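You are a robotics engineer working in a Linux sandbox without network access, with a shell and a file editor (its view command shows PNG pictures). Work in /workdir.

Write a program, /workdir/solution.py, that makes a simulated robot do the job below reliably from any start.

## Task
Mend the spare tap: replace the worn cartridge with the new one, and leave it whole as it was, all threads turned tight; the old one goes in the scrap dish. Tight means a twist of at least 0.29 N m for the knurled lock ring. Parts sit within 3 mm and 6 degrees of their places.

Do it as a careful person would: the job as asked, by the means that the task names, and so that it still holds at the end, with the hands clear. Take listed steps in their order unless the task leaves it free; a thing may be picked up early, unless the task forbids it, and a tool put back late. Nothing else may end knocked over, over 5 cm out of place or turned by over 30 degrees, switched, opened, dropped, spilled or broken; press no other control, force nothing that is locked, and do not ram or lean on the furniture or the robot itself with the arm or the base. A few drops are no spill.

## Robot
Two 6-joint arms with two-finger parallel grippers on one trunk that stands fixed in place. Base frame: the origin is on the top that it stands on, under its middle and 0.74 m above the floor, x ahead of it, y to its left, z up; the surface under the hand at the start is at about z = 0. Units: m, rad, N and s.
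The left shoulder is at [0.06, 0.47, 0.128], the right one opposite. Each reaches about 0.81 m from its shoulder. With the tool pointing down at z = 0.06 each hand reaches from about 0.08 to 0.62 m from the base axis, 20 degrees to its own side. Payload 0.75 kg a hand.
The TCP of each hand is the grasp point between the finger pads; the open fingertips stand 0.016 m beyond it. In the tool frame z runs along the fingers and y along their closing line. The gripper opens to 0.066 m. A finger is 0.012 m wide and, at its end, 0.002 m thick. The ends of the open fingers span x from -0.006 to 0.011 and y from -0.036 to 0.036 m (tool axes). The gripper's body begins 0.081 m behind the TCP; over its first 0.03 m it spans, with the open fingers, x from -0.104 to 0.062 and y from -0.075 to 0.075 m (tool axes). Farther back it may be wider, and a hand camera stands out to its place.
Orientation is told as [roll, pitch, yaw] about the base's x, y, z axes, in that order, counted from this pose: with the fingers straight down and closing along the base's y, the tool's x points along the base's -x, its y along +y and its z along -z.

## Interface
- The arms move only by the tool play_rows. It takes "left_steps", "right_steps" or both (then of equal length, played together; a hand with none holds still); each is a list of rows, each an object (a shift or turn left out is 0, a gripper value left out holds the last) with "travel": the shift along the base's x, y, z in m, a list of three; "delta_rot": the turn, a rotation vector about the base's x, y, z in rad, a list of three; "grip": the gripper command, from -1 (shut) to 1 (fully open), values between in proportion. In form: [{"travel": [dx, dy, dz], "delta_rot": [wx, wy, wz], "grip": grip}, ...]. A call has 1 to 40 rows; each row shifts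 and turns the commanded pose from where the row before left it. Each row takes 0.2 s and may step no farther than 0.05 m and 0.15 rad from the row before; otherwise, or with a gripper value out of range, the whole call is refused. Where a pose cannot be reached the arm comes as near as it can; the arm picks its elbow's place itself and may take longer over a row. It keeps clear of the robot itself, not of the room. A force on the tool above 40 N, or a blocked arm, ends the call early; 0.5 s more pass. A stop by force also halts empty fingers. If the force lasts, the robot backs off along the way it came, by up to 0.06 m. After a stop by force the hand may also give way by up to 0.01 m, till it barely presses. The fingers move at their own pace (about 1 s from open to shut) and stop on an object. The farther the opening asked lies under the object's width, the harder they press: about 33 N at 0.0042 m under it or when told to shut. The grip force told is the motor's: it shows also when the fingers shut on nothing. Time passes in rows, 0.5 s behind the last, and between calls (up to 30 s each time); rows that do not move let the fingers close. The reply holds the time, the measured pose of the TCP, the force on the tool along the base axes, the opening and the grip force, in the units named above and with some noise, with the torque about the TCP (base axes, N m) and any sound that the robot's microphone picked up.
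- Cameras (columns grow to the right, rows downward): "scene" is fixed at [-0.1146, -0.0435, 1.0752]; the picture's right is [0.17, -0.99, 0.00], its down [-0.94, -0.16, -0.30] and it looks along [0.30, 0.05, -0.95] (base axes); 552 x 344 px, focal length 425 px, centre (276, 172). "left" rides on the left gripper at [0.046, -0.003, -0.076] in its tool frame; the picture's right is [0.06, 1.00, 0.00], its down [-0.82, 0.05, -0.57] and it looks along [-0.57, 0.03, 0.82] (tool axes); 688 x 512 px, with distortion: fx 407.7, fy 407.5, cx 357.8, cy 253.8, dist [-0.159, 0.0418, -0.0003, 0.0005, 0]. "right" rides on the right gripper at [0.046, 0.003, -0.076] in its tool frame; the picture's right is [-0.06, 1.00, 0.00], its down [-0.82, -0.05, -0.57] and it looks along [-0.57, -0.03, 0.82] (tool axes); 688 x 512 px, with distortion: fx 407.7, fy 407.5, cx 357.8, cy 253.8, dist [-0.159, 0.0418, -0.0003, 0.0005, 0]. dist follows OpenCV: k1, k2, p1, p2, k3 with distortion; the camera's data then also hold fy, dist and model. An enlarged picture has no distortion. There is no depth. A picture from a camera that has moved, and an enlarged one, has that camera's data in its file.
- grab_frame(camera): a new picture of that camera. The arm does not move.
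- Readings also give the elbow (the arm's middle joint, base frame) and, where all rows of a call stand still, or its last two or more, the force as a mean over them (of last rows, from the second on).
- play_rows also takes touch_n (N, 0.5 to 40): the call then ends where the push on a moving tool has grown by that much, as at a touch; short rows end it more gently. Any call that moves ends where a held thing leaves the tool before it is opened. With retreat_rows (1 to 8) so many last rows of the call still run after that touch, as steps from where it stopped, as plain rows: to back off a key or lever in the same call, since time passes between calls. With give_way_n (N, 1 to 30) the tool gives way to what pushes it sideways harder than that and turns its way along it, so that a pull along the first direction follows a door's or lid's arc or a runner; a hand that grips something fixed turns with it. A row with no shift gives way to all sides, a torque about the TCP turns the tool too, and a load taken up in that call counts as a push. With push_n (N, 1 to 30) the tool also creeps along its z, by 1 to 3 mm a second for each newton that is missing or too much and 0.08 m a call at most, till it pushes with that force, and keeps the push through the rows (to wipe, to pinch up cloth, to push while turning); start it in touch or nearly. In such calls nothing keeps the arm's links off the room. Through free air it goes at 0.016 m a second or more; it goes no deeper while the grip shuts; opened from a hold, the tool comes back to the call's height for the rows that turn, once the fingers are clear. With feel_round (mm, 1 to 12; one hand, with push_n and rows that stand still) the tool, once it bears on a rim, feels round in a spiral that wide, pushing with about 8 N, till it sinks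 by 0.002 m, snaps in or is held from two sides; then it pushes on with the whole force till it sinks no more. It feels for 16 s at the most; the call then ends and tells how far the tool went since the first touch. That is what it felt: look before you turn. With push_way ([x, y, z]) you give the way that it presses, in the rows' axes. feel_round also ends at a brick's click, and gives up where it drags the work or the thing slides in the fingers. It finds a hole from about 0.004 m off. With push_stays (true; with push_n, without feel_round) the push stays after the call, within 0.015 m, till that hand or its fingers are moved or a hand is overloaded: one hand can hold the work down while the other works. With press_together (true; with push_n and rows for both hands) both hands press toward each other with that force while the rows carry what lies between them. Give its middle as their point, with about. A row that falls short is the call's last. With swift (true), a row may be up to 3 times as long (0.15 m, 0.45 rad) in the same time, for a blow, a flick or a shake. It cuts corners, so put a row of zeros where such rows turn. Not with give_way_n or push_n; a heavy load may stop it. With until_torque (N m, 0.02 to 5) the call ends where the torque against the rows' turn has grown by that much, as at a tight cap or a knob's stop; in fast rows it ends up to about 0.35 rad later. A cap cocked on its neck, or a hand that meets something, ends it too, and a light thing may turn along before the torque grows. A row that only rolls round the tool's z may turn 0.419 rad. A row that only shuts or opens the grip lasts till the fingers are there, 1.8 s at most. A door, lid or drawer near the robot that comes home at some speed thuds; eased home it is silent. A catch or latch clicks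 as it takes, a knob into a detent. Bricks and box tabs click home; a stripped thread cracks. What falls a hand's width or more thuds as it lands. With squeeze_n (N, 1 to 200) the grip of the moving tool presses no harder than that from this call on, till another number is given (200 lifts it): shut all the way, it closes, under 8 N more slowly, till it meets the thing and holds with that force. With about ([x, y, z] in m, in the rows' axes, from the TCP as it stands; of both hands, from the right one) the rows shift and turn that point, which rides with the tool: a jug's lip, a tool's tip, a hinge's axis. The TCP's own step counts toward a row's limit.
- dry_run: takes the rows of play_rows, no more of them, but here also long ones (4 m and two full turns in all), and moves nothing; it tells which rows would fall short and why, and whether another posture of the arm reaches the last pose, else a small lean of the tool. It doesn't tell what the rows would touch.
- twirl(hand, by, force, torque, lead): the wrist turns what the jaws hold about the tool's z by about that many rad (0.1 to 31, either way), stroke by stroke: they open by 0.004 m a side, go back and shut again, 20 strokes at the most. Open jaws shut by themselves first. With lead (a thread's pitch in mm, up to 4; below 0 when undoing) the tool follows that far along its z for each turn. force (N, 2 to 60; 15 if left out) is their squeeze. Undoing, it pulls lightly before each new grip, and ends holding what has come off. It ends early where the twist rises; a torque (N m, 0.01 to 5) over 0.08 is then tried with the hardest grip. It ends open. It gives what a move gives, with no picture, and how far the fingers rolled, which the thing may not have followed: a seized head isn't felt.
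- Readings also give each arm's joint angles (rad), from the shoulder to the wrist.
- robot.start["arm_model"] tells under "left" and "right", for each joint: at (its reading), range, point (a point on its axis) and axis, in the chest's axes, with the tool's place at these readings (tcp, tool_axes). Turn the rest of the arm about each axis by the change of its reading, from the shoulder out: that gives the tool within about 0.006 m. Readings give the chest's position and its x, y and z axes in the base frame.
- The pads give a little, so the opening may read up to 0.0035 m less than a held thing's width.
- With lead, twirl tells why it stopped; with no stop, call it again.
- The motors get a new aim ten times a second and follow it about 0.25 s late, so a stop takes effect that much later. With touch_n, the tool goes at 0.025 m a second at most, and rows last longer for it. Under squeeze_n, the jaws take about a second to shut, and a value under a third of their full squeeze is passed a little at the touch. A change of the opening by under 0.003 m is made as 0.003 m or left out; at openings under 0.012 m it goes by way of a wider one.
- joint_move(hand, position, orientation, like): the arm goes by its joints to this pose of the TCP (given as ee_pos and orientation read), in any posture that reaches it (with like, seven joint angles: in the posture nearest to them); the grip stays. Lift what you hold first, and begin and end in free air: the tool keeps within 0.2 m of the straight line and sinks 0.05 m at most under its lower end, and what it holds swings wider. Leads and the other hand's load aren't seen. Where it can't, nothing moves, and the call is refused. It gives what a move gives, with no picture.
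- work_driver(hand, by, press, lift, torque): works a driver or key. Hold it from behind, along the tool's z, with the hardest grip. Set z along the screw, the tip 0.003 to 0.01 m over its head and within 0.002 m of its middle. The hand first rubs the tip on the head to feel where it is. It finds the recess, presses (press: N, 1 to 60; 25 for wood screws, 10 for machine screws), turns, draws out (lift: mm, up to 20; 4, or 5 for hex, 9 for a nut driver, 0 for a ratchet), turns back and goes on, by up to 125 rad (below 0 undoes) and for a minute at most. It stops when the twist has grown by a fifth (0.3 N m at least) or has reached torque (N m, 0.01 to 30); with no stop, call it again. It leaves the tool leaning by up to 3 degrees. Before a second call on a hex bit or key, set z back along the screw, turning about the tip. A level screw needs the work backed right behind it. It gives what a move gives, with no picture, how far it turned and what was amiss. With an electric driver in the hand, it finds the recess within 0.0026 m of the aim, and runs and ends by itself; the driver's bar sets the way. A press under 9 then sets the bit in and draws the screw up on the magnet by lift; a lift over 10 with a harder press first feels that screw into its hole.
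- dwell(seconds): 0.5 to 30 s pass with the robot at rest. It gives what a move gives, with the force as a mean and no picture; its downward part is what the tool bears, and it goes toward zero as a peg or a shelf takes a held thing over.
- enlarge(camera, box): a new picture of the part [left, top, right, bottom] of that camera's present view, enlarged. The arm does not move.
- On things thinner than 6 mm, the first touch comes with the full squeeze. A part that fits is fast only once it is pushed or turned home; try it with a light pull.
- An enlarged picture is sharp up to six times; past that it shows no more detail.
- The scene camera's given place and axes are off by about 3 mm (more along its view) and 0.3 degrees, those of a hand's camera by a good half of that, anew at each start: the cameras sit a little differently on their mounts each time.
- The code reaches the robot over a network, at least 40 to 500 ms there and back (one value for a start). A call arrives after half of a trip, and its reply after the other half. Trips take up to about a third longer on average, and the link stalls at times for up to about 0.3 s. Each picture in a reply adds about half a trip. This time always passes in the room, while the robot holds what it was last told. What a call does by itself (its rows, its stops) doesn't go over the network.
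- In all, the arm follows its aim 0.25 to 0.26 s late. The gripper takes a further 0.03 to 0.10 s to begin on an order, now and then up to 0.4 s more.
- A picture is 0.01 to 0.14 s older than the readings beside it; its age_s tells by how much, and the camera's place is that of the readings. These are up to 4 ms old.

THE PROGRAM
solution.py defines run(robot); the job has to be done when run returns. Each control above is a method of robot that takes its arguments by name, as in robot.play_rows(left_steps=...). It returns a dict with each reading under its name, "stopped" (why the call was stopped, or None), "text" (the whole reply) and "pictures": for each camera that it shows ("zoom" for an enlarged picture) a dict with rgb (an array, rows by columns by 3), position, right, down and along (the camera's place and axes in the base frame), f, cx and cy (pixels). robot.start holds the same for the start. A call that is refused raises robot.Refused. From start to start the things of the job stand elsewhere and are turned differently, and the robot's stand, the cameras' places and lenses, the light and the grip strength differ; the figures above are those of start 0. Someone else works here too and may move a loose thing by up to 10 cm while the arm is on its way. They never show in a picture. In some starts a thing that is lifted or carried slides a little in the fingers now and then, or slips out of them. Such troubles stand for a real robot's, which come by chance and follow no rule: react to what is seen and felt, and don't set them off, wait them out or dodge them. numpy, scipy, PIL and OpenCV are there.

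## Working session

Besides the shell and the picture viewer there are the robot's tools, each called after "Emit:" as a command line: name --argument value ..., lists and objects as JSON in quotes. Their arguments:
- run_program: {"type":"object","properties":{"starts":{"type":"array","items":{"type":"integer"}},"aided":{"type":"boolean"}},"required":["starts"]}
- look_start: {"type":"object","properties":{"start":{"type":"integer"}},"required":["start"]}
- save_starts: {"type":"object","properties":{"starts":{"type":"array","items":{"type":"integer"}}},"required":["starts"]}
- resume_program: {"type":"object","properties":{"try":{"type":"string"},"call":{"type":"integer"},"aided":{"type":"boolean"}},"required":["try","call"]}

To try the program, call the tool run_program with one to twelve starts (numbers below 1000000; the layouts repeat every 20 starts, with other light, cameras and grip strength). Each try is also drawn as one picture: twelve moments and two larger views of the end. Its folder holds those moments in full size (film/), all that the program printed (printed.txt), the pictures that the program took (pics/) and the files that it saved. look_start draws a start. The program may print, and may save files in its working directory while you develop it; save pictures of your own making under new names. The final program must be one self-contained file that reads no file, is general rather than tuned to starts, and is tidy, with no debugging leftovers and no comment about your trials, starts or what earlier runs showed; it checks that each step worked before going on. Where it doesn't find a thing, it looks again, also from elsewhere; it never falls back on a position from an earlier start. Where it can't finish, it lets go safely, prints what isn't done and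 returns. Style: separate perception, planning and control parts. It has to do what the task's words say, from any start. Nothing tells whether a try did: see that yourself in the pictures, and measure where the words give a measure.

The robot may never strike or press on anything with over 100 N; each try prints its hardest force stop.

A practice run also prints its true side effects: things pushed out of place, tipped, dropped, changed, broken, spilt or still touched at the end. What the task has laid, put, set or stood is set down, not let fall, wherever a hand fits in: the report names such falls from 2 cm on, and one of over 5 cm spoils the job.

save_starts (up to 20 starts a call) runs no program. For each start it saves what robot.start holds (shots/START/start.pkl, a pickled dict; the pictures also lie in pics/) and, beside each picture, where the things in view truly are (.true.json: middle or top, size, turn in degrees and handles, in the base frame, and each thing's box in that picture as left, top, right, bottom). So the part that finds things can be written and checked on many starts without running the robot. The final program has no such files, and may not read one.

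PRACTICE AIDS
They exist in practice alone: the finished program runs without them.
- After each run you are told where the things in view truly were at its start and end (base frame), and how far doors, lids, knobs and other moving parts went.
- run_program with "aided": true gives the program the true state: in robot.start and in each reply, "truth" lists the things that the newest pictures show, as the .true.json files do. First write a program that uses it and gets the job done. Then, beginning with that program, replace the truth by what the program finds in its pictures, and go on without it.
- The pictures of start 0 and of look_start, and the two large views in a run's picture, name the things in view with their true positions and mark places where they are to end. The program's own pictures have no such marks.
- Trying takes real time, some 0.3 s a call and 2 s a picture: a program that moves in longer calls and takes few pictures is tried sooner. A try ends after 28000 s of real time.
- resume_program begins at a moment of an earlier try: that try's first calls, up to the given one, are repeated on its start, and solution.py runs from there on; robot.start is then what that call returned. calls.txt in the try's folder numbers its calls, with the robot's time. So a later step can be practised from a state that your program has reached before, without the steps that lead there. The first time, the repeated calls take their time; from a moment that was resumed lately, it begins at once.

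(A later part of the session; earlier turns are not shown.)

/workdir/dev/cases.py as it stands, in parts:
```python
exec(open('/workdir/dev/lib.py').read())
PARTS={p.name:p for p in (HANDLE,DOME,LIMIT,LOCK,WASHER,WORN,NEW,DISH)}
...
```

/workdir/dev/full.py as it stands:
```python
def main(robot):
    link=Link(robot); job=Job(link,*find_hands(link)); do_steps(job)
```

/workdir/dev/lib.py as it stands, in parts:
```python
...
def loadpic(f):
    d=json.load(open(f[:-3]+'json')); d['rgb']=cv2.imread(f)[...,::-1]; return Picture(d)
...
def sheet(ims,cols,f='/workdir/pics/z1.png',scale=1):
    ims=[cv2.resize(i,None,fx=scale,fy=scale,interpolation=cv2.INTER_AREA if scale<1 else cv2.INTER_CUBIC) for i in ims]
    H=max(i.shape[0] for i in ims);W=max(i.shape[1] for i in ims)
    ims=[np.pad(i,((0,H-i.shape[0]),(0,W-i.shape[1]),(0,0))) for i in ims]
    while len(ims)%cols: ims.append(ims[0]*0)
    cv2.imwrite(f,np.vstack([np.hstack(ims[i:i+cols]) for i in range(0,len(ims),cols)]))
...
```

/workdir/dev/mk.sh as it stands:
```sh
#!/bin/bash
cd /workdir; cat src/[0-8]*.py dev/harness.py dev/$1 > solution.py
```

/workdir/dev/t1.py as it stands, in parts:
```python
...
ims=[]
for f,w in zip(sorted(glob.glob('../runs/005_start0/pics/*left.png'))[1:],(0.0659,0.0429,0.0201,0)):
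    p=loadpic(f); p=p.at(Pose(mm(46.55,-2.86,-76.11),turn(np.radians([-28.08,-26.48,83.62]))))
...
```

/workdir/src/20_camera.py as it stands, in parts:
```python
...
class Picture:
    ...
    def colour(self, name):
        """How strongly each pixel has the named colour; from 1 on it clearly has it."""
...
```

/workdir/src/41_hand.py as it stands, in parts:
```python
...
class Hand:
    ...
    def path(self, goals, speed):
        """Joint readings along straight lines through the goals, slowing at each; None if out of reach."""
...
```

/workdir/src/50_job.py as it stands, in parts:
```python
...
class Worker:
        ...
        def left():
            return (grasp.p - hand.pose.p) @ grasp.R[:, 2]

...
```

Emit:
run_program --starts '[202,203,204,207,208,210,212,215,216,219]'

```text
start 202: the program ran to its end; ended at 671 s after 304 calls; force stops 0; side effects: none; picture: runs/041_start202/film.png
truly, at the start (base frame, m): new cartridge middle [0.268, -0.155, 0.047], turned -60.0 degrees; cover dome middle [0.223, 0.03, 0.129], turned -90.0 degrees; tap handle middle [0.19, 0.03, 0.168], turned -90.0 degrees; scrap dish inside top [0.168, -0.245, 0.013], turned -90.0 degrees; scrap dish middle [0.168, -0.245, 0.022], turned -90.0 degrees; tap leaflet middle [0.439, -0.011, 0.133], turned -93.0 degrees; tap stand middle [0.231, 0.003, 0.065], turned -90.0 degrees; tap parts board middle [0.208, 0.03, 0.01], turned -90.0 degrees; yellow t-shirt middle [0.369, -0.507, 0.037], its own corners (two of the hem, then the upper outer ends) [[0.373, -0.586, 0.006], [0.365, -0.514, 0.006], [0.467, -0.458, 0.006], [0.292, -0.562, 0.006]], the middle of its top edge [0.392, -0.423, 0.01], 21% lying open; washing basket middle [0.378, -0.51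, 0.04], turned 0.0 degrees; trap leaflet middle [0.667, 0.462, 0.133], turned -90.0 degrees
truly, at the end (base frame, m): cover dome middle [0.223, 0.03, 0.129], turned -90.0 degrees; tap handle middle [0.189, 0.03, 0.168], turned -90.0 degrees; worn cartridge middle [0.168, -0.243, 0.051], turned -90.0 degrees; scrap dish inside top [0.168, -0.245, 0.013], turned -90.0 degrees; scrap dish middle [0.168, -0.245, 0.022], turned -90.0 degrees; yellow t-shirt middle [0.369, -0.507, 0.037], its own corners (two of the hem, then the upper outer ends) [[0.373, -0.586, 0.006], [0.365, -0.514, 0.006], [0.467, -0.458, 0.006], [0.292, -0.562, 0.006]], the middle of its top edge [0.392, -0.423, 0.01], 21% lying open; washing basket middle [0.378, -0.51, 0.04], turned 0.0 degrees; tap stand middle [0.23, 0.003, 0.065], turned -90.0 degrees; tap leaflet middle [0.439, -0.011, 0.133], turned -93.0 degrees; tap parts board middle [0.208, 0.03, 0.01], turned -90.0 degrees; trap leaflet middle [0.667, 0.462, 0.133], turned -90.0 degrees
Trying again: the left hand was stopped on its way.
Trying again: the left hand was stopped on its way.
The lock ring is tight: the wrist read 0.52 N m.
The tap is mended and the worn cartridge is in the scrap dish.

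start 203: the program ran to its end; ended at 668 s after 297 calls; force stops 0; side effects: none; picture: runs/041_start203/film.png
truly, at the start (base frame, m): new cartridge middle [0.268, -0.155, 0.047], turned -60.0 degrees; cover dome middle [0.223, 0.03, 0.129], turned -90.0 degrees; tap handle middle [0.19, 0.03, 0.168], turned -90.0 degrees; scrap dish inside top [0.168, -0.245, 0.013], turned -90.0 degrees; scrap dish middle [0.168, -0.245, 0.022], turned -90.0 degrees; tap stand middle [0.231, 0.003, 0.065], turned -90.0 degrees; tap parts board middle [0.208, 0.03, 0.01], turned -90.0 degrees; yellow t-shirt middle [0.369, -0.507, 0.037], its own corners (two of the hem, then the upper outer ends) [[0.373, -0.586, 0.006], [0.365, -0.514, 0.006], [0.467, -0.458, 0.006], [0.292, -0.562, 0.006]], the middle of its top edge [0.392, -0.423, 0.01], 21% lying open; washing basket middle [0.378, -0.51, 0.04], turned 0.0 degrees; tap leaflet middle [0.439, 0.115, 0.133], turned -93.0 degrees; trap leaflet middle [0.667, 0.462, 0.133], turned -90.0 degrees
truly, at the end (base frame, m): cover dome middle [0.224, 0.029, 0.129], turned -89.0 degrees; tap handle middle [0.19, 0.029, 0.168], turned -90.0 degrees; worn cartridge middle [0.168, -0.246, 0.051], turned -90.0 degrees; scrap dish inside top [0.168, -0.245, 0.013], turned -90.0 degrees; scrap dish middle [0.168, -0.245, 0.022], turned -90.0 degrees; yellow t-shirt middle [0.369, -0.507, 0.037], its own corners (two of the hem, then the upper outer ends) [[0.373, -0.586, 0.006], [0.365, -0.514, 0.006], [0.467, -0.458, 0.006], [0.292, -0.562, 0.006]], the middle of its top edge [0.392, -0.423, 0.01], 21% lying open; washing basket middle [0.378, -0.51, 0.04], turned 0.0 degrees; tap leaflet middle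 [0.439, 0.115, 0.133], turned -93.0 degrees; tap stand middle [0.231, 0.002, 0.065], turned -90.0 degrees; tap parts board middle [0.208, 0.03, 0.01], turned -90.0 degrees; trap leaflet middle [0.667, 0.462, 0.133], turned -90.0 degrees
The lock ring is tight: the wrist read 0.57 N m.
The tap is mended and the worn cartridge is in the scrap dish.

start 204: the program ran to its end; ended at 724 s after 286 calls; force stops 0; side effects: none; picture: runs/041_start204/film.png
truly, at the start (base frame, m): new cartridge middle [0.268, -0.155, 0.047], turned -60.0 degrees; cover dome middle [0.223, 0.03, 0.129], turned -90.0 degrees; tap handle middle [0.19, 0.03, 0.168], turned -90.0 degrees; scrap dish inside top [0.168, -0.245, 0.013], turned -90.0 degrees; tap stand middle [0.231, 0.003, 0.065], turned -90.0 degrees; tap leaflet middle [0.435, -0.03, 0.133], turned -93.0 degrees; tap parts board middle [0.208, 0.03, 0.01], turned -90.0 degrees; scrap dish middle [0.168, -0.245, 0.022], turned -90.0 degrees; yellow t-shirt middle [0.369, -0.507, 0.037], its own corners (two of the hem, then the upper outer ends) [[0.373, -0.586, 0.006], [0.365, -0.514, 0.006], [0.467, -0.458, 0.006], [0.292, -0.562, 0.006]], the middle of its top edge [0.392, -0.423, 0.01], 21% lying open; filter leaflet middle [0.667, 0.03, 0.133], turned -90.0 degrees; washing basket middle [0.378, -0.51, 0.04], turned 0.0 degrees
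truly, at the end (base frame, m): cover dome middle [0.223, 0.031, 0.129], turned -90.0 degrees; tap handle middle [0.19, 0.03, 0.168], turned -90.0 degrees; worn cartridge middle [0.168, -0.248, 0.051], turned -90.0 degrees; scrap dish inside top [0.168, -0.245, 0.013], turned -90.0 degrees; scrap dish middle [0.168, -0.245, 0.022], turned -90.0 degrees; yellow t-shirt middle [0.369, -0.507, 0.037], its own corners (two of the hem, then the upper outer ends) [[0.373, -0.586, 0.006], [0.365, -0.514, 0.006], [0.467, -0.458, 0.006], [0.292, -0.562, 0.006]], the middle of its top edge [0.392, -0.423, 0.01], 21% lying open; washing basket middle [0.378, -0.51, 0.04], turned 0.0 degrees; tap leaflet middle [0.435, -0.03, 0.133], turned -93.0 degrees; tap stand middle [0.23, 0.003, 0.065], turned -90.0 degrees; tap parts board middle [0.208, 0.03, 0.01], turned -90.0 degrees; trap leaflet middle [0.667, 0.462, 0.133], turned -90.0 degrees
The lock ring is tight: the wrist read 0.58 N m.
The tap is mended and the worn cartridge is in the scrap dish.

start 207: the program ran to its end; ended at 641 s after 280 calls; force stops 0; side effects: none; picture: runs/041_start207/film.png
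truly, at the start (base frame, m): new cartridge middle [0.268, -0.155, 0.047], turned -60.0 degrees; cover dome middle [0.223, 0.03, 0.129], turned -90.0 degrees; tap handle middle [0.19, 0.03, 0.168], turned -90.0 degrees; scrap dish inside top [0.168, -0.245, 0.013], turned -90.0 degrees; tap leaflet middle [0.424, -0.016, 0.133], turned -90.0 degrees; scrap dish middle [0.168, -0.245, 0.022], turned -90.0 degrees; tap stand middle [0.231, 0.003, 0.065], turned -90.0 degrees; tap parts board middle [0.208, 0.03, 0.01], turned -90.0 degrees; yellow t-shirt middle [0.369, -0.507, 0.037], its own corners (two of the hem, then the upper outer ends) [[0.373, -0.586, 0.006], [0.365, -0.514, 0.006], [0.467, -0.458, 0.006], [0.292, -0.562, 0.006]], the middle of its top edge [0.392, -0.423, 0.01], 21% lying open; trap leaflet middle [0.667, 0.462, 0.133], turned -90.0 degrees; washing basket middle [0.378, -0.51, 0.04], turned 0.0 degrees
truly, at the end (base frame, m): cover dome middle [0.223, 0.029, 0.129], turned -90.0 degrees; tap handle middle [0.189, 0.029, 0.168], turned -90.0 degrees; worn cartridge middle [0.169, -0.241, 0.051], turned -90.0 degrees; scrap dish inside top [0.168, -0.245, 0.013], turned -90.0 degrees; scrap dish middle [0.168, -0.245, 0.022], turned -90.0 degrees; yellow t-shirt middle [0.369, -0.507, 0.037], its own corners (two of the hem, then the upper outer ends) [[0.373, -0.586, 0.006], [0.365, -0.514, 0.006], [0.467, -0.458, 0.006], [0.292, -0.562, 0.006]], the middle of its top edge [0.392, -0.423, 0.01], 21% lying open; washing basket middle [0.378, -0.51, 0.04], turned 0.0 degrees; tap leaflet middle [0.424, -0.016, 0.133], turned -90.0 degrees; tap stand middle [0.23, 0.002, 0.065], turned -90.0 degrees; tap parts board middle [0.208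, 0.03, 0.01], turned -90.0 degrees; trap leaflet middle [0.667, 0.462, 0.133], turned -90.0 degrees
The lock ring is tight: the wrist read 0.61 N m.
The tap is mended and the worn cartridge is in the scrap dish.

start 208: the program ran to its end; ended at 704 s after 330 calls; force stops 0; side effects: none; picture: runs/041_start208/film.png
truly, at the start (base frame, m): new cartridge middle [0.268, -0.155, 0.047], turned -60.0 degrees; cover dome middle [0.223, 0.03, 0.129], turned -90.0 degrees; tap handle middle [0.19, 0.03, 0.168], turned -90.0 degrees; scrap dish inside top [0.168, -0.245, 0.013], turned -90.0 degrees; tap stand middle [0.231, 0.003, 0.065], turned -90.0 degrees; tap leaflet middle [0.45, -0.019, 0.133], turned -88.0 degrees; tap parts board middle [0.208, 0.03, 0.01], turned -90.0 degrees; scrap dish middle [0.168, -0.245, 0.022], turned -90.0 degrees; yellow t-shirt middle [0.369, -0.507, 0.037], its own corners (two of the hem, then the upper outer ends) [[0.373, -0.586, 0.006], [0.365, -0.514, 0.006], [0.467, -0.458, 0.006], [0.292, -0.562, 0.006]], the middle of its top edge [0.392, -0.423, 0.01], 21% lying open; washing basket middle [0.378, -0.51, 0.04], turned 0.0 degrees; filter leaflet middle [0.667, 0.03, 0.133], turned -90.0 degrees
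truly, at the end (base frame, m): cover dome middle [0.223, 0.03, 0.129], turned -90.0 degrees; tap handle middle [0.189, 0.03, 0.168], turned -90.0 degrees; worn cartridge middle [0.17, -0.243, 0.051], turned -90.0 degrees; scrap dish inside top [0.168, -0.245, 0.013], turned -90.0 degrees; scrap dish middle [0.168, -0.245, 0.022], turned -90.0 degrees; yellow t-shirt middle [0.369, -0.507, 0.037], its own corners (two of the hem, then the upper outer ends) [[0.373, -0.586, 0.006], [0.365, -0.514, 0.006], [0.467, -0.458, 0.006], [0.292, -0.562, 0.006]], the middle of its top edge [0.392, -0.423, 0.01], 21% lying open; washing basket middle [0.378, -0.51, 0.04], turned 0.0 degrees; tap stand middle [0.23, 0.003, 0.065], turned -90.0 degrees; tap leaflet middle [0.45, -0.019, 0.133], turned -88.0 degrees; tap parts board middle [0.208, 0.03, 0.01], turned -90.0 degrees; trap leaflet middle [0.667, 0.462, 0.133], turned -90.0 degrees
The lock ring is tight: the wrist read 0.56 N m.
The tap is mended and the worn cartridge is in the scrap dish.

start 210: the program ran to its end; ended at 737 s after 314 calls; force stops 0; side effects: none; picture: runs/041_start210/film.png
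truly, at the start (base frame, m): new cartridge middle [0.268, -0.155, 0.047], turned -60.0 degrees; cover dome middle [0.223, 0.03, 0.129], turned -90.0 degrees; tap handle middle [0.19, 0.03, 0.168], turned -90.0 degrees; scrap dish inside top [0.168, -0.245, 0.013], turned -90.0 degrees; scrap dish middle [0.168, -0.245, 0.022], turned -90.0 degrees; tap stand middle [0.231, 0.003, 0.065], turned -90.0 degrees; tap leaflet middle [0.458, 0.07, 0.133], turned -90.0 degrees; tap parts board middle [0.208, 0.03, 0.01], turned -90.0 degrees; yellow t-shirt middle [0.369, -0.507, 0.037], its own corners (two of the hem, then the upper outer ends) [[0.373, -0.586, 0.006], [0.365, -0.514, 0.006], [0.467, -0.458, 0.006], [0.292, -0.562, 0.006]], the middle of its top edge [0.392, -0.423, 0.01], 21% lying open; washing basket middle [0.378, -0.51, 0.04], turned 0.0 degrees; trap leaflet middle [0.667, 0.462, 0.133], turned -90.0 degrees
truly, at the end (base frame, m): cover dome middle [0.222, 0.03, 0.129], turned -89.0 degrees; tap handle middle [0.189, 0.03, 0.168], turned -90.0 degrees; worn cartridge middle [0.169, -0.24, 0.051], turned -90.0 degrees; scrap dish inside top [0.168, -0.245, 0.013], turned -90.0 degrees; scrap dish middle [0.168, -0.245, 0.022], turned -90.0 degrees; yellow t-shirt middle [0.369, -0.507, 0.037], its own corners (two of the hem, then the upper outer ends) [[0.373, -0.586, 0.006], [0.365, -0.514, 0.006], [0.467, -0.458, 0.006], [0.292, -0.562, 0.006]], the middle of its top edge [0.392, -0.423, 0.01], 21% lying open; washing basket middle [0.378, -0.51, 0.04], turned 0.0 degrees; tap stand middle [0.23, 0.003, 0.065], turned -90.0 degrees; tap leaflet middle [0.458, 0.07, 0.133], turned -90.0 degrees; tap parts board middle [0.208, 0.03,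 0.01], turned -90.0 degrees; trap leaflet middle [0.667, 0.462, 0.133], turned -90.0 degrees
The lock ring is tight: the wrist read 0.58 N m.
The tap is mended and the worn cartridge is in the scrap dish.

start 212: the program ran to its end; ended at 692 s after 296 calls; force stops 0; side effects: none; picture: runs/041_start212/film.png
truly, at the start (base frame, m): new cartridge middle [0.268, -0.155, 0.047], turned -60.0 degrees; cover dome middle [0.223, 0.03, 0.129], turned -90.0 degrees; tap handle middle [0.19, 0.03, 0.168], turned -90.0 degrees; scrap dish inside top [0.168, -0.245, 0.013], turned -90.0 degrees; tap stand middle [0.231, 0.003, 0.065], turned -90.0 degrees; tap leaflet middle [0.427, 0.045, 0.133], turned -90.0 degrees; tap parts board middle [0.208, 0.03, 0.01], turned -90.0 degrees; scrap dish middle [0.168, -0.245, 0.022], turned -90.0 degrees; yellow t-shirt middle [0.369, -0.507, 0.037], its own corners (two of the hem, then the upper outer ends) [[0.373, -0.586, 0.006], [0.365, -0.514, 0.006], [0.467, -0.458, 0.006], [0.292, -0.562, 0.006]], the middle of its top edge [0.392, -0.423, 0.01], 21% lying open; washing basket middle [0.378, -0.51, 0.04], turned 0.0 degrees; filter leaflet middle [0.667, 0.03, 0.133], turned -90.0 degrees
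truly, at the end (base frame, m): cover dome middle [0.223, 0.03, 0.129], turned -90.0 degrees; tap handle middle [0.189, 0.031, 0.168], turned -91.0 degrees; worn cartridge middle [0.169, -0.24, 0.051], turned -90.0 degrees; scrap dish inside top [0.168, -0.245, 0.013], turned -90.0 degrees; scrap dish middle [0.168, -0.245, 0.022], turned -90.0 degrees; yellow t-shirt middle [0.369, -0.507, 0.037], its own corners (two of the hem, then the upper outer ends) [[0.373, -0.586, 0.006], [0.365, -0.514, 0.006], [0.467, -0.458, 0.006], [0.292, -0.562, 0.006]], the middle of its top edge [0.392, -0.423, 0.01], 21% lying open; washing basket middle [0.378, -0.51, 0.04], turned 0.0 degrees; tap stand middle [0.23, 0.003, 0.065], turned -90.0 degrees; tap leaflet middle [0.427, 0.045, 0.133], turned -90.0 degrees; tap parts board middle [0.208, 0.03, 0.01], turned -90.0 degrees; trap leaflet middle [0.667, 0.462, 0.133], turned -90.0 degrees
The lock ring is tight: the wrist read 0.59 N m.
The tap is mended and the worn cartridge is in the scrap dish.

start 215: the program ran to its end; ended at 637 s after 282 calls; force stops 0; side effects: none; picture: runs/041_start215/film.png
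truly, at the start (base frame, m): new cartridge middle [0.268, -0.155, 0.047], turned -60.0 degrees; cover dome middle [0.223, 0.03, 0.129], turned -90.0 degrees; tap handle middle [0.19, 0.03, 0.168], turned -90.0 degrees; scrap dish inside top [0.168, -0.245, 0.013], turned -90.0 degrees; tap stand middle [0.231, 0.003, 0.065], turned -90.0 degrees; tap leaflet middle [0.452, 0.002, 0.133], turned -91.0 degrees; tap parts board middle [0.208, 0.03, 0.01], turned -90.0 degrees; scrap dish middle [0.168, -0.245, 0.022], turned -90.0 degrees; yellow t-shirt middle [0.369, -0.507, 0.037], its own corners (two of the hem, then the upper outer ends) [[0.373, -0.586, 0.006], [0.365, -0.514, 0.006], [0.467, -0.458, 0.006], [0.292, -0.562, 0.006]], the middle of its top edge [0.392, -0.423, 0.01], 21% lying open; washing basket middle [0.378, -0.51, 0.04], turned 0.0 degrees; filter leaflet middle [0.667, 0.03, 0.133], turned -90.0 degrees
truly, at the end (base frame, m): cover dome middle [0.223, 0.029, 0.129], turned -90.0 degrees; tap handle middle [0.189, 0.03, 0.168], turned -91.0 degrees; worn cartridge middle [0.169, -0.242, 0.051], turned -89.0 degrees; scrap dish inside top [0.168, -0.245, 0.013], turned -90.0 degrees; scrap dish middle [0.168, -0.245, 0.022], turned -90.0 degrees; yellow t-shirt middle [0.369, -0.507, 0.037], its own corners (two of the hem, then the upper outer ends) [[0.373, -0.586, 0.006], [0.365, -0.514, 0.006], [0.467, -0.458, 0.006], [0.292, -0.562, 0.006]], the middle of its top edge [0.392, -0.423, 0.01], 21% lying open; washing basket middle [0.378, -0.51, 0.04], turned 0.0 degrees; tap stand middle [0.23, 0.002, 0.065], turned -90.0 degrees; tap parts board middle [0.208, 0.03, 0.01], turned -90.0 degrees; tap leaflet middle [0.452, 0.002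, 0.133], turned -91.0 degrees; trap leaflet middle [0.667, 0.462, 0.133], turned -90.0 degrees
The lock ring is tight: the wrist read 0.64 N m.
The tap is mended and the worn cartridge is in the scrap dish.

start 216: the program ran to its end; ended at 681 s after 289 calls; force stops 0; side effects: none; picture: runs/041_start216/film.png
truly, at the start (base frame, m): new cartridge middle [0.218, -0.205, 0.047], turned -60.0 degrees; cover dome middle [0.173, -0.02, 0.129], turned -90.0 degrees; tap handle middle [0.14, -0.02, 0.168], turned -90.0 degrees; scrap dish inside top [0.118, -0.295, 0.013], turned -90.0 degrees; yellow t-shirt middle [0.319, -0.557, 0.037], its own corners (two of the hem, then the upper outer ends) [[0.323, -0.636, 0.006], [0.315, -0.564, 0.006], [0.417, -0.508, 0.006], [0.242, -0.612, 0.006]], the middle of its top edge [0.342, -0.473, 0.01], 21% lying open; washing basket middle [0.328, -0.56, 0.04], turned 0.0 degrees; scrap dish middle [0.118, -0.295, 0.022], turned -90.0 degrees; tap leaflet middle [0.387, -0.063, 0.133], turned -92.0 degrees; trap leaflet middle [0.617, 0.412, 0.133], turned -90.0 degrees; tap stand middle [0.181, -0.047, 0.065], turned -90.0 degrees
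truly, at the end (base frame, m): cover dome middle [0.174, -0.022, 0.129], turned -90.0 degrees; tap handle middle [0.14, -0.021, 0.168], turned -90.0 degrees; worn cartridge middle [0.118, -0.294, 0.051], turned -90.0 degrees; scrap dish inside top [0.118, -0.295, 0.013], turned -90.0 degrees; scrap dish middle [0.118, -0.295, 0.022], turned -90.0 degrees; yellow t-shirt middle [0.319, -0.557, 0.037], its own corners (two of the hem, then the upper outer ends) [[0.323, -0.636, 0.006], [0.315, -0.564, 0.006], [0.417, -0.508, 0.006], [0.242, -0.612, 0.006]], the middle of its top edge [0.342, -0.473, 0.01], 21% lying open; washing basket middle [0.328, -0.56, 0.04], turned 0.0 degrees; tap stand middle [0.181, -0.048, 0.065], turned -90.0 degrees; tap leaflet middle [0.387, -0.063, 0.133], turned -92.0 degrees; tap parts board middle [0.158, -0.021, 0.01], turned -90.0 degrees; trap leaflet middle [0.617, 0.412, 0.133], turned -90.0 degrees
The lock ring is tight: the wrist read 0.55 N m.
The tap is mended and the worn cartridge is in the scrap dish.

start 219: the program ran to its end; ended at 737 s after 288 calls; force stops 0; side effects: none; picture: runs/041_start219/film.png
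truly, at the start (base frame, m): new cartridge middle [0.268, -0.155, 0.047], turned -60.0 degrees; cover dome middle [0.223, 0.03, 0.129], turned -90.0 degrees; tap handle middle [0.19, 0.03, 0.168], turned -90.0 degrees; scrap dish inside top [0.168, -0.245, 0.013], turned -90.0 degrees; tap leaflet middle [0.435, -0.014, 0.133], turned -90.0 degrees; scrap dish middle [0.168, -0.245, 0.022], turned -90.0 degrees; tap stand middle [0.231, 0.003, 0.065], turned -90.0 degrees; tap parts board middle [0.208, 0.03, 0.01], turned -90.0 degrees; yellow t-shirt middle [0.369, -0.507, 0.037], its own corners (two of the hem, then the upper outer ends) [[0.373, -0.586, 0.006], [0.365, -0.514, 0.006], [0.467, -0.458, 0.006], [0.292, -0.562, 0.006]], the middle of its top edge [0.392, -0.423, 0.01], 21% lying open; trap leaflet middle [0.667, 0.462, 0.133], turned -90.0 degrees; washing basket middle [0.378, -0.51, 0.04], turned 0.0 degrees
truly, at the end (base frame, m): cover dome middle [0.223, 0.031, 0.129], turned -90.0 degrees; tap handle middle [0.189, 0.031, 0.168], turned -90.0 degrees; worn cartridge middle [0.167, -0.244, 0.051], turned -90.0 degrees; scrap dish inside top [0.168, -0.245, 0.013], turned -90.0 degrees; scrap dish middle [0.168, -0.245, 0.022], turned -90.0 degrees; yellow t-shirt middle [0.369, -0.507, 0.037], its own corners (two of the hem, then the upper outer ends) [[0.373, -0.586, 0.006], [0.365, -0.514, 0.006], [0.467, -0.458, 0.006], [0.292, -0.562, 0.006]], the middle of its top edge [0.392, -0.423, 0.01], 21% lying open; washing basket middle [0.378, -0.51, 0.04], turned 0.0 degrees; tap stand middle [0.23, 0.004, 0.065], turned -90.0 degrees; tap leaflet middle [0.435, -0.014, 0.133], turned -90.0 degrees; tap parts board middle [0.208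, 0.03, 0.01], turned -90.0 degrees; trap leaflet middle [0.667, 0.462, 0.133], turned -90.0 degrees
The lock ring is tight: the wrist read 0.50 N m.
The tap is mended and the worn cartridge is in the scrap dish.
```

```bash
cd /workdir; ls runs/041_start202; head -5 runs/041_start202/calls.txt | cut -c1-250; grep -n -i "stop\|left the\|reach\|thud" runs/041_start*/calls.txt | cut -c1-260 | head -40
```

```text
calls.txt
film
film.png
pics
printed.txt
solution.py
1 3.6 s joint_move
2 5.6 s joint_move
3 8.0 s play_rows
4 8.1 s grab_frame
5 12.6 s play_rows
```

View /workdir/runs/041_start202/film.png

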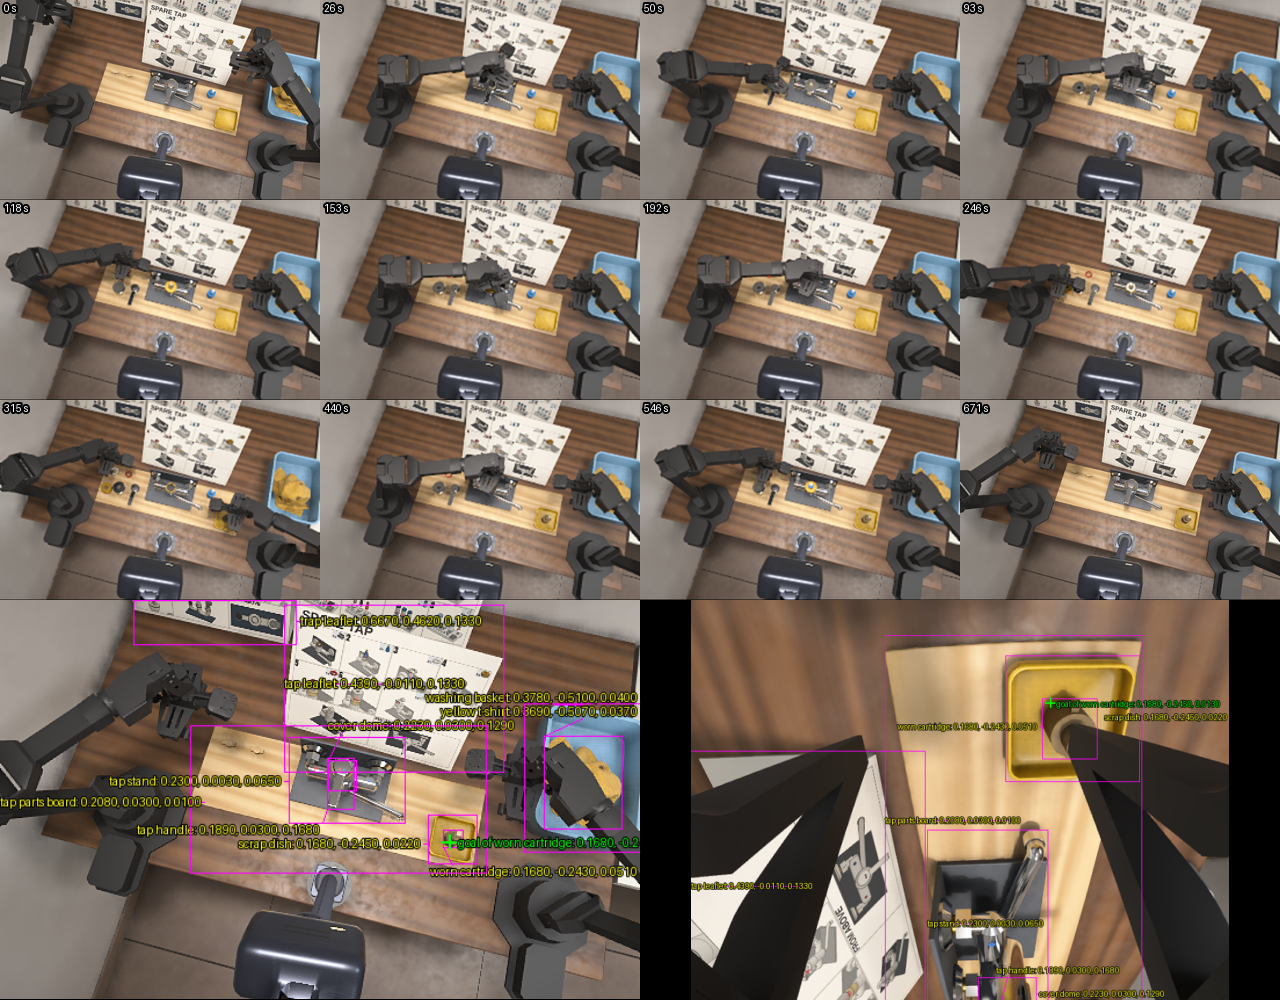

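```bash
cd /workdir; cat > dev/inner.py <<'E'
exec(open('/workdir/dev/lib.py').read())
# contact sheet of the left pictures of one run, or of the inner parts for many
if sys.argv[1]=='all':
    ims=[]
    for f in sorted(glob.glob(f'/workdir/runs/{sys.argv[2]}/pics/*.png'))[3:]:
        im=cv2.resize(cv2.imread(f),(258,192),interpolation=cv2.INTER_AREA); cv2.putText(im,os.path.basename(f)[:5],(2,14),0,0.5,(0,255,255)); ims.append(im)
    a,b=map(int,sys.argv[3:5]) if len(sys.argv)>3 else (0,99)
    print(len(ims)); sheet(ims[a:b],6)
else:
    ims=[]
    for d in sorted(glob.glob(f'/workdir/runs/{sys.argv[1]}*')):
        best=None
        for f in sorted(glob.glob(d+'/pics/*left.png')):
            p=loadpic(f); red=(p.colour('red')[150:400,230:480]>2).sum(); blue=(p.colour('blue')[150:400,230:480]>1.5).sum(); yel=(p.colour('yellow')[150:400,230:480]>1.2).sum()
            if red>1500 and blue>800 and yel>3000: best=f
        if best is None: print('none',d); continue
        im=cv2.imread(best)[110:430,200:520].copy(); cv2.putText(im,d[-8:]+' '+os.path.basename(best)[:3],(2,14),0,0.5,(0,255,255)); ims.append(im)
    sheet(ims,5,f='/workdir/pics/z2.png')
E
python3 dev/inner.py all 041_start202; python3 dev/inner.py 041
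```

```text
48
none /workdir/runs/041_start202
none /workdir/runs/041_start203
none /workdir/runs/041_start204
none /workdir/runs/041_start207
none /workdir/runs/041_start208
none /workdir/runs/041_start210
none /workdir/runs/041_start212
none /workdir/runs/041_start215
none /workdir/runs/041_start216
none /workdir/runs/041_start219Traceback (most recent call last):
  File "/workdir/dev/inner.py", line 18, in <module>
    sheet(ims,5,f='/workdir/pics/z2.png')
    ~~~~~^^^^^^^^^^^^^^^^^^^^^^^^^^^^^^^^
  File "<string>", line 12, in sheet
ValueError: max() iterable argument is empty
```

View /workdir/pics/z1.png

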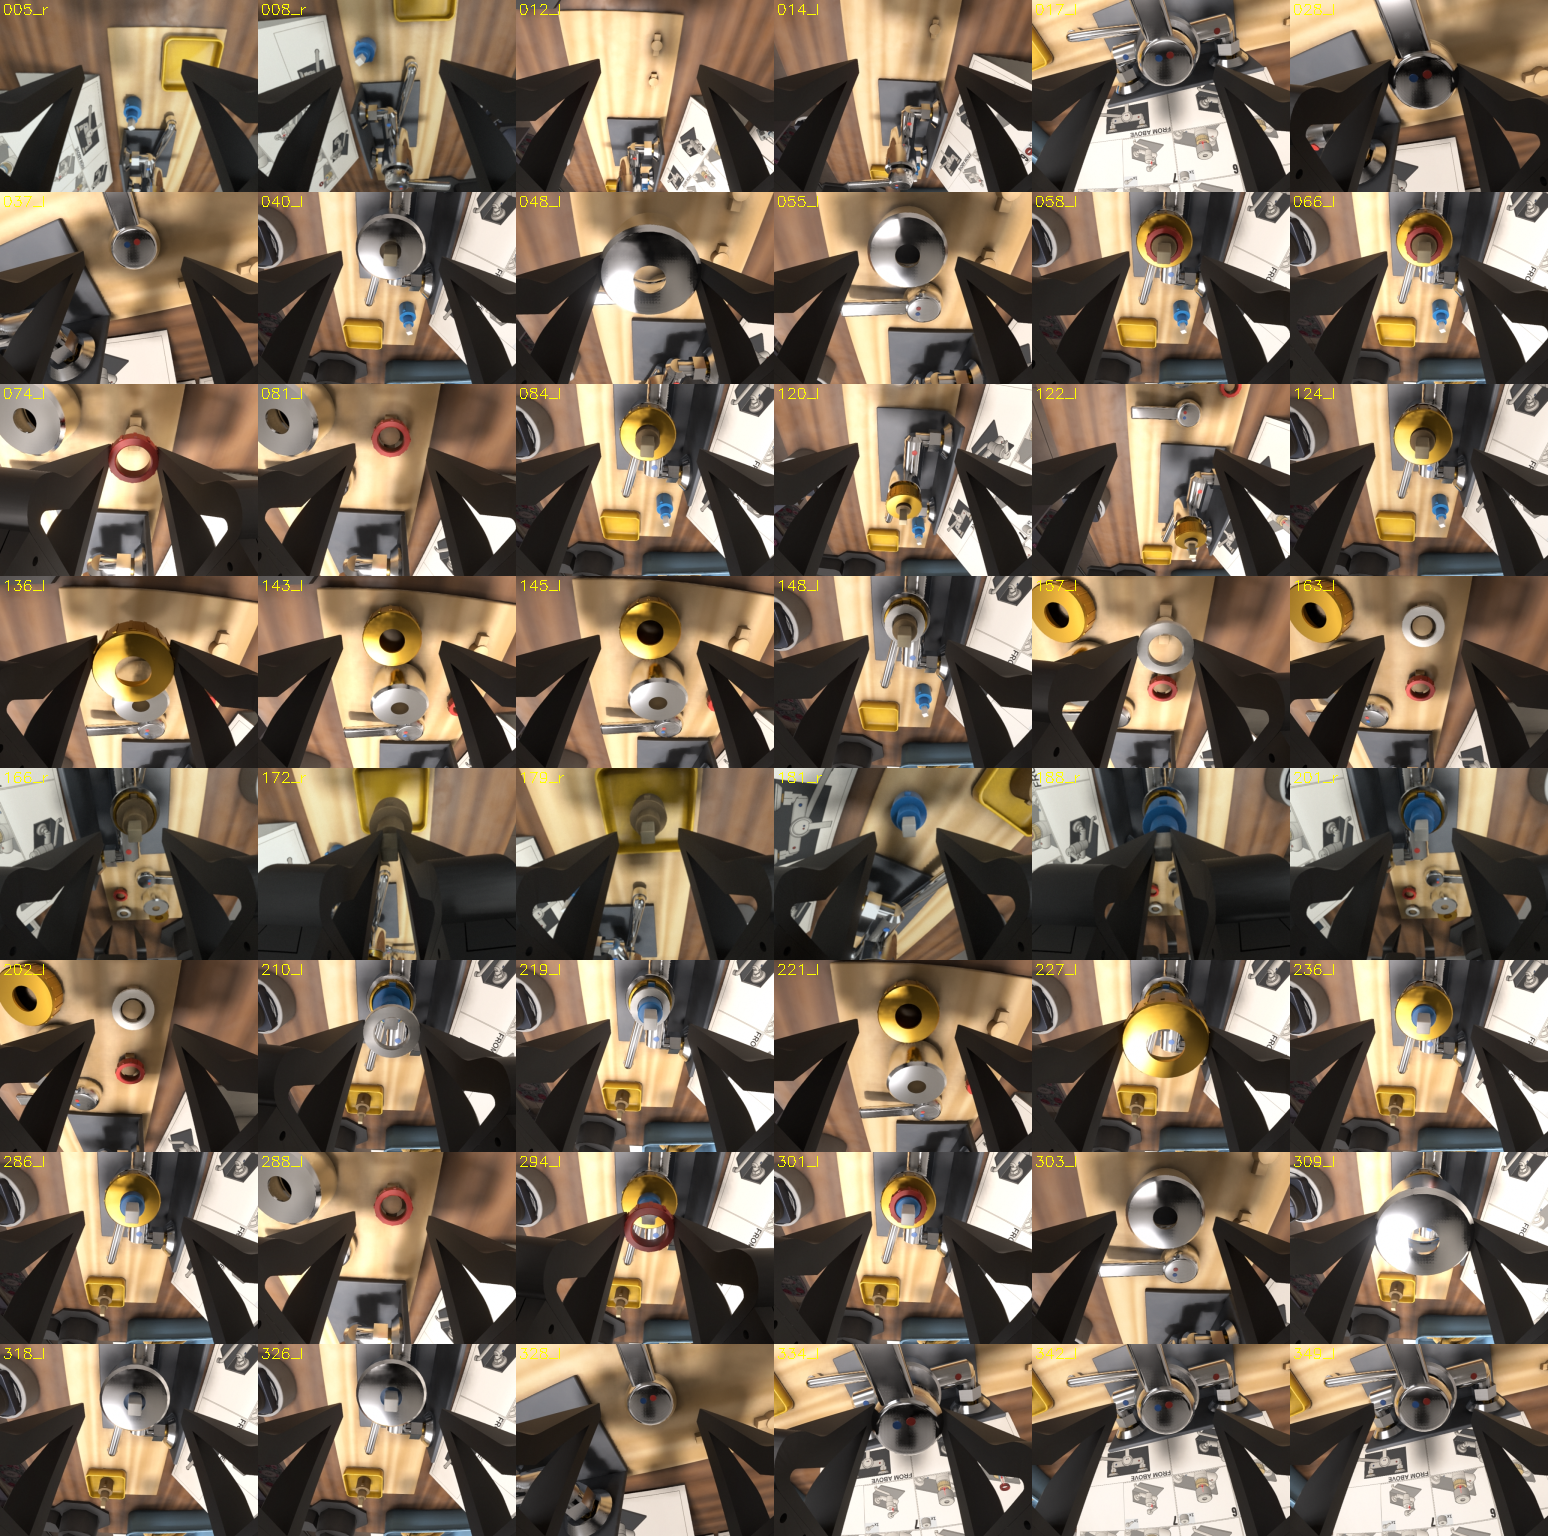

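View /workdir/pics/z2.png

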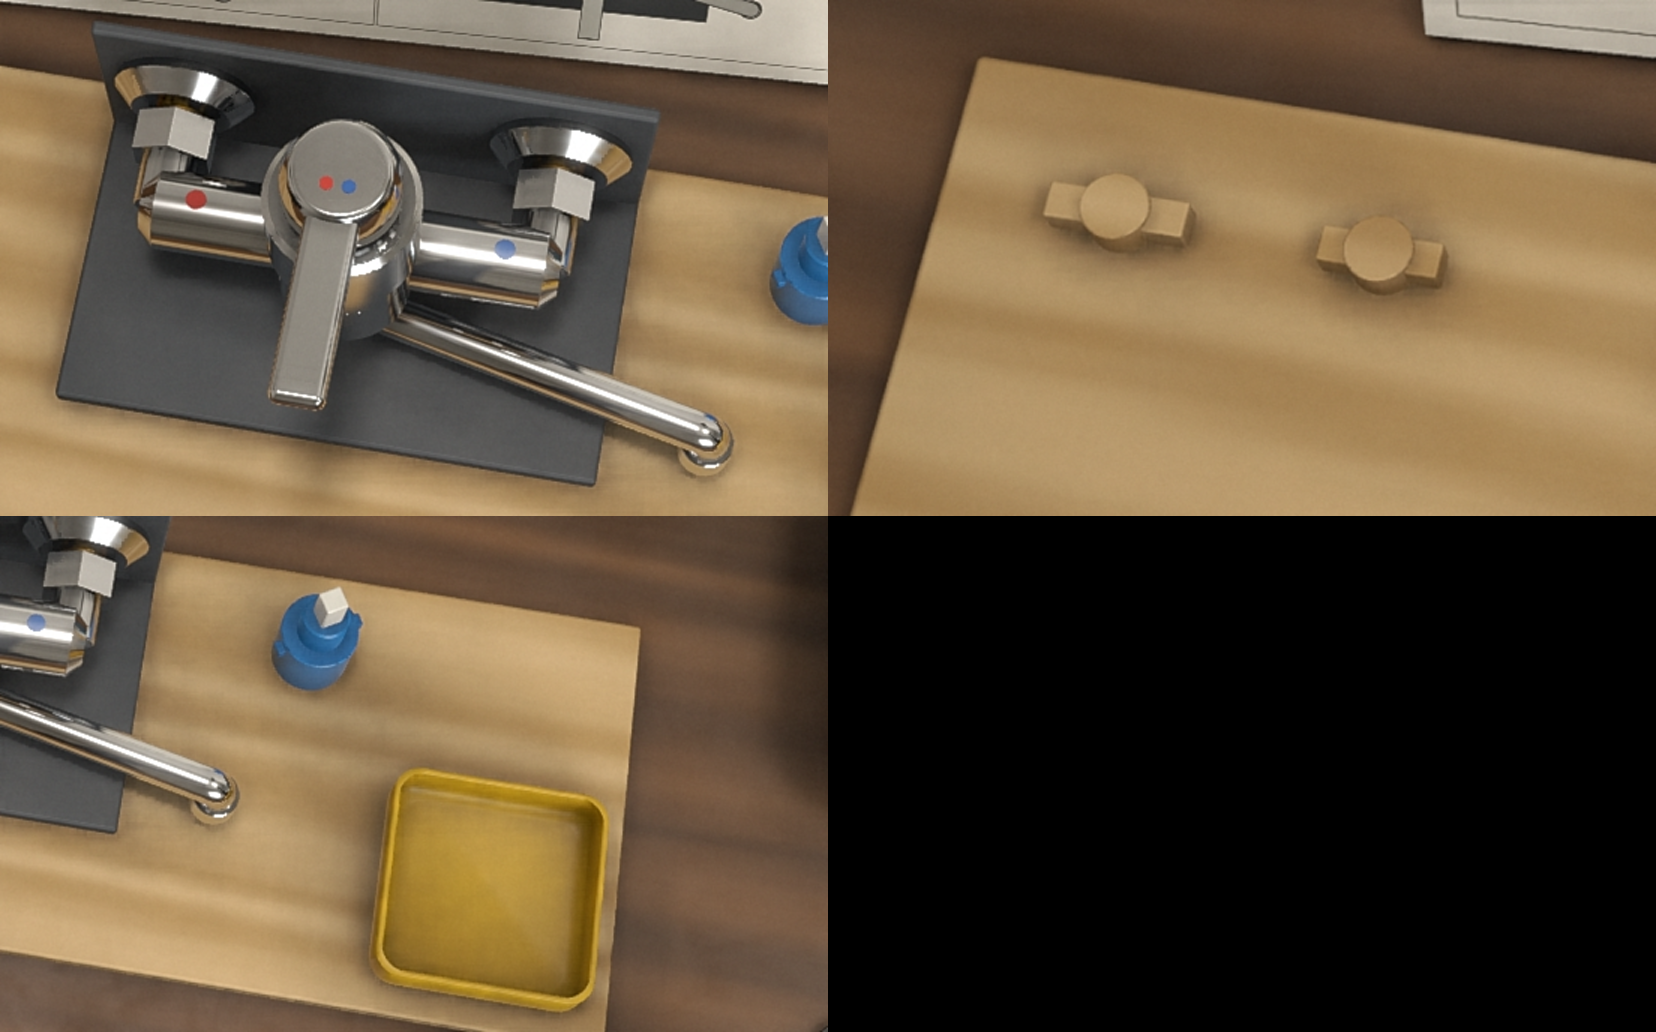

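```bash
cd /workdir; cp solution.py final_v1.py; python3 - <<'E'
import re
s=open('dev/inner.py').read()
a=s.index("            p=loadpic(f)"); b=s.index("        if best is None")
s=s[:a]+"""            p=loadpic(f); w=(slice(60,200),slice(280,440)); red=(p.colour('red')[w]>1.5).sum(); blue=(p.colour('blue')[w]>1).sum(); yel=(p.colour('yellow')[w]>1).sum()
            if red>700 and blue>150 and yel>2000: best=f
"""+s[b:]
s=s.replace("[110:430,200:520].copy()","[20:260,240:480].copy()")
open('dev/inner.py','w').write(s)
E
python3 dev/inner.py 041; dev/mk.sh full.py
```

```text
(no output)
```

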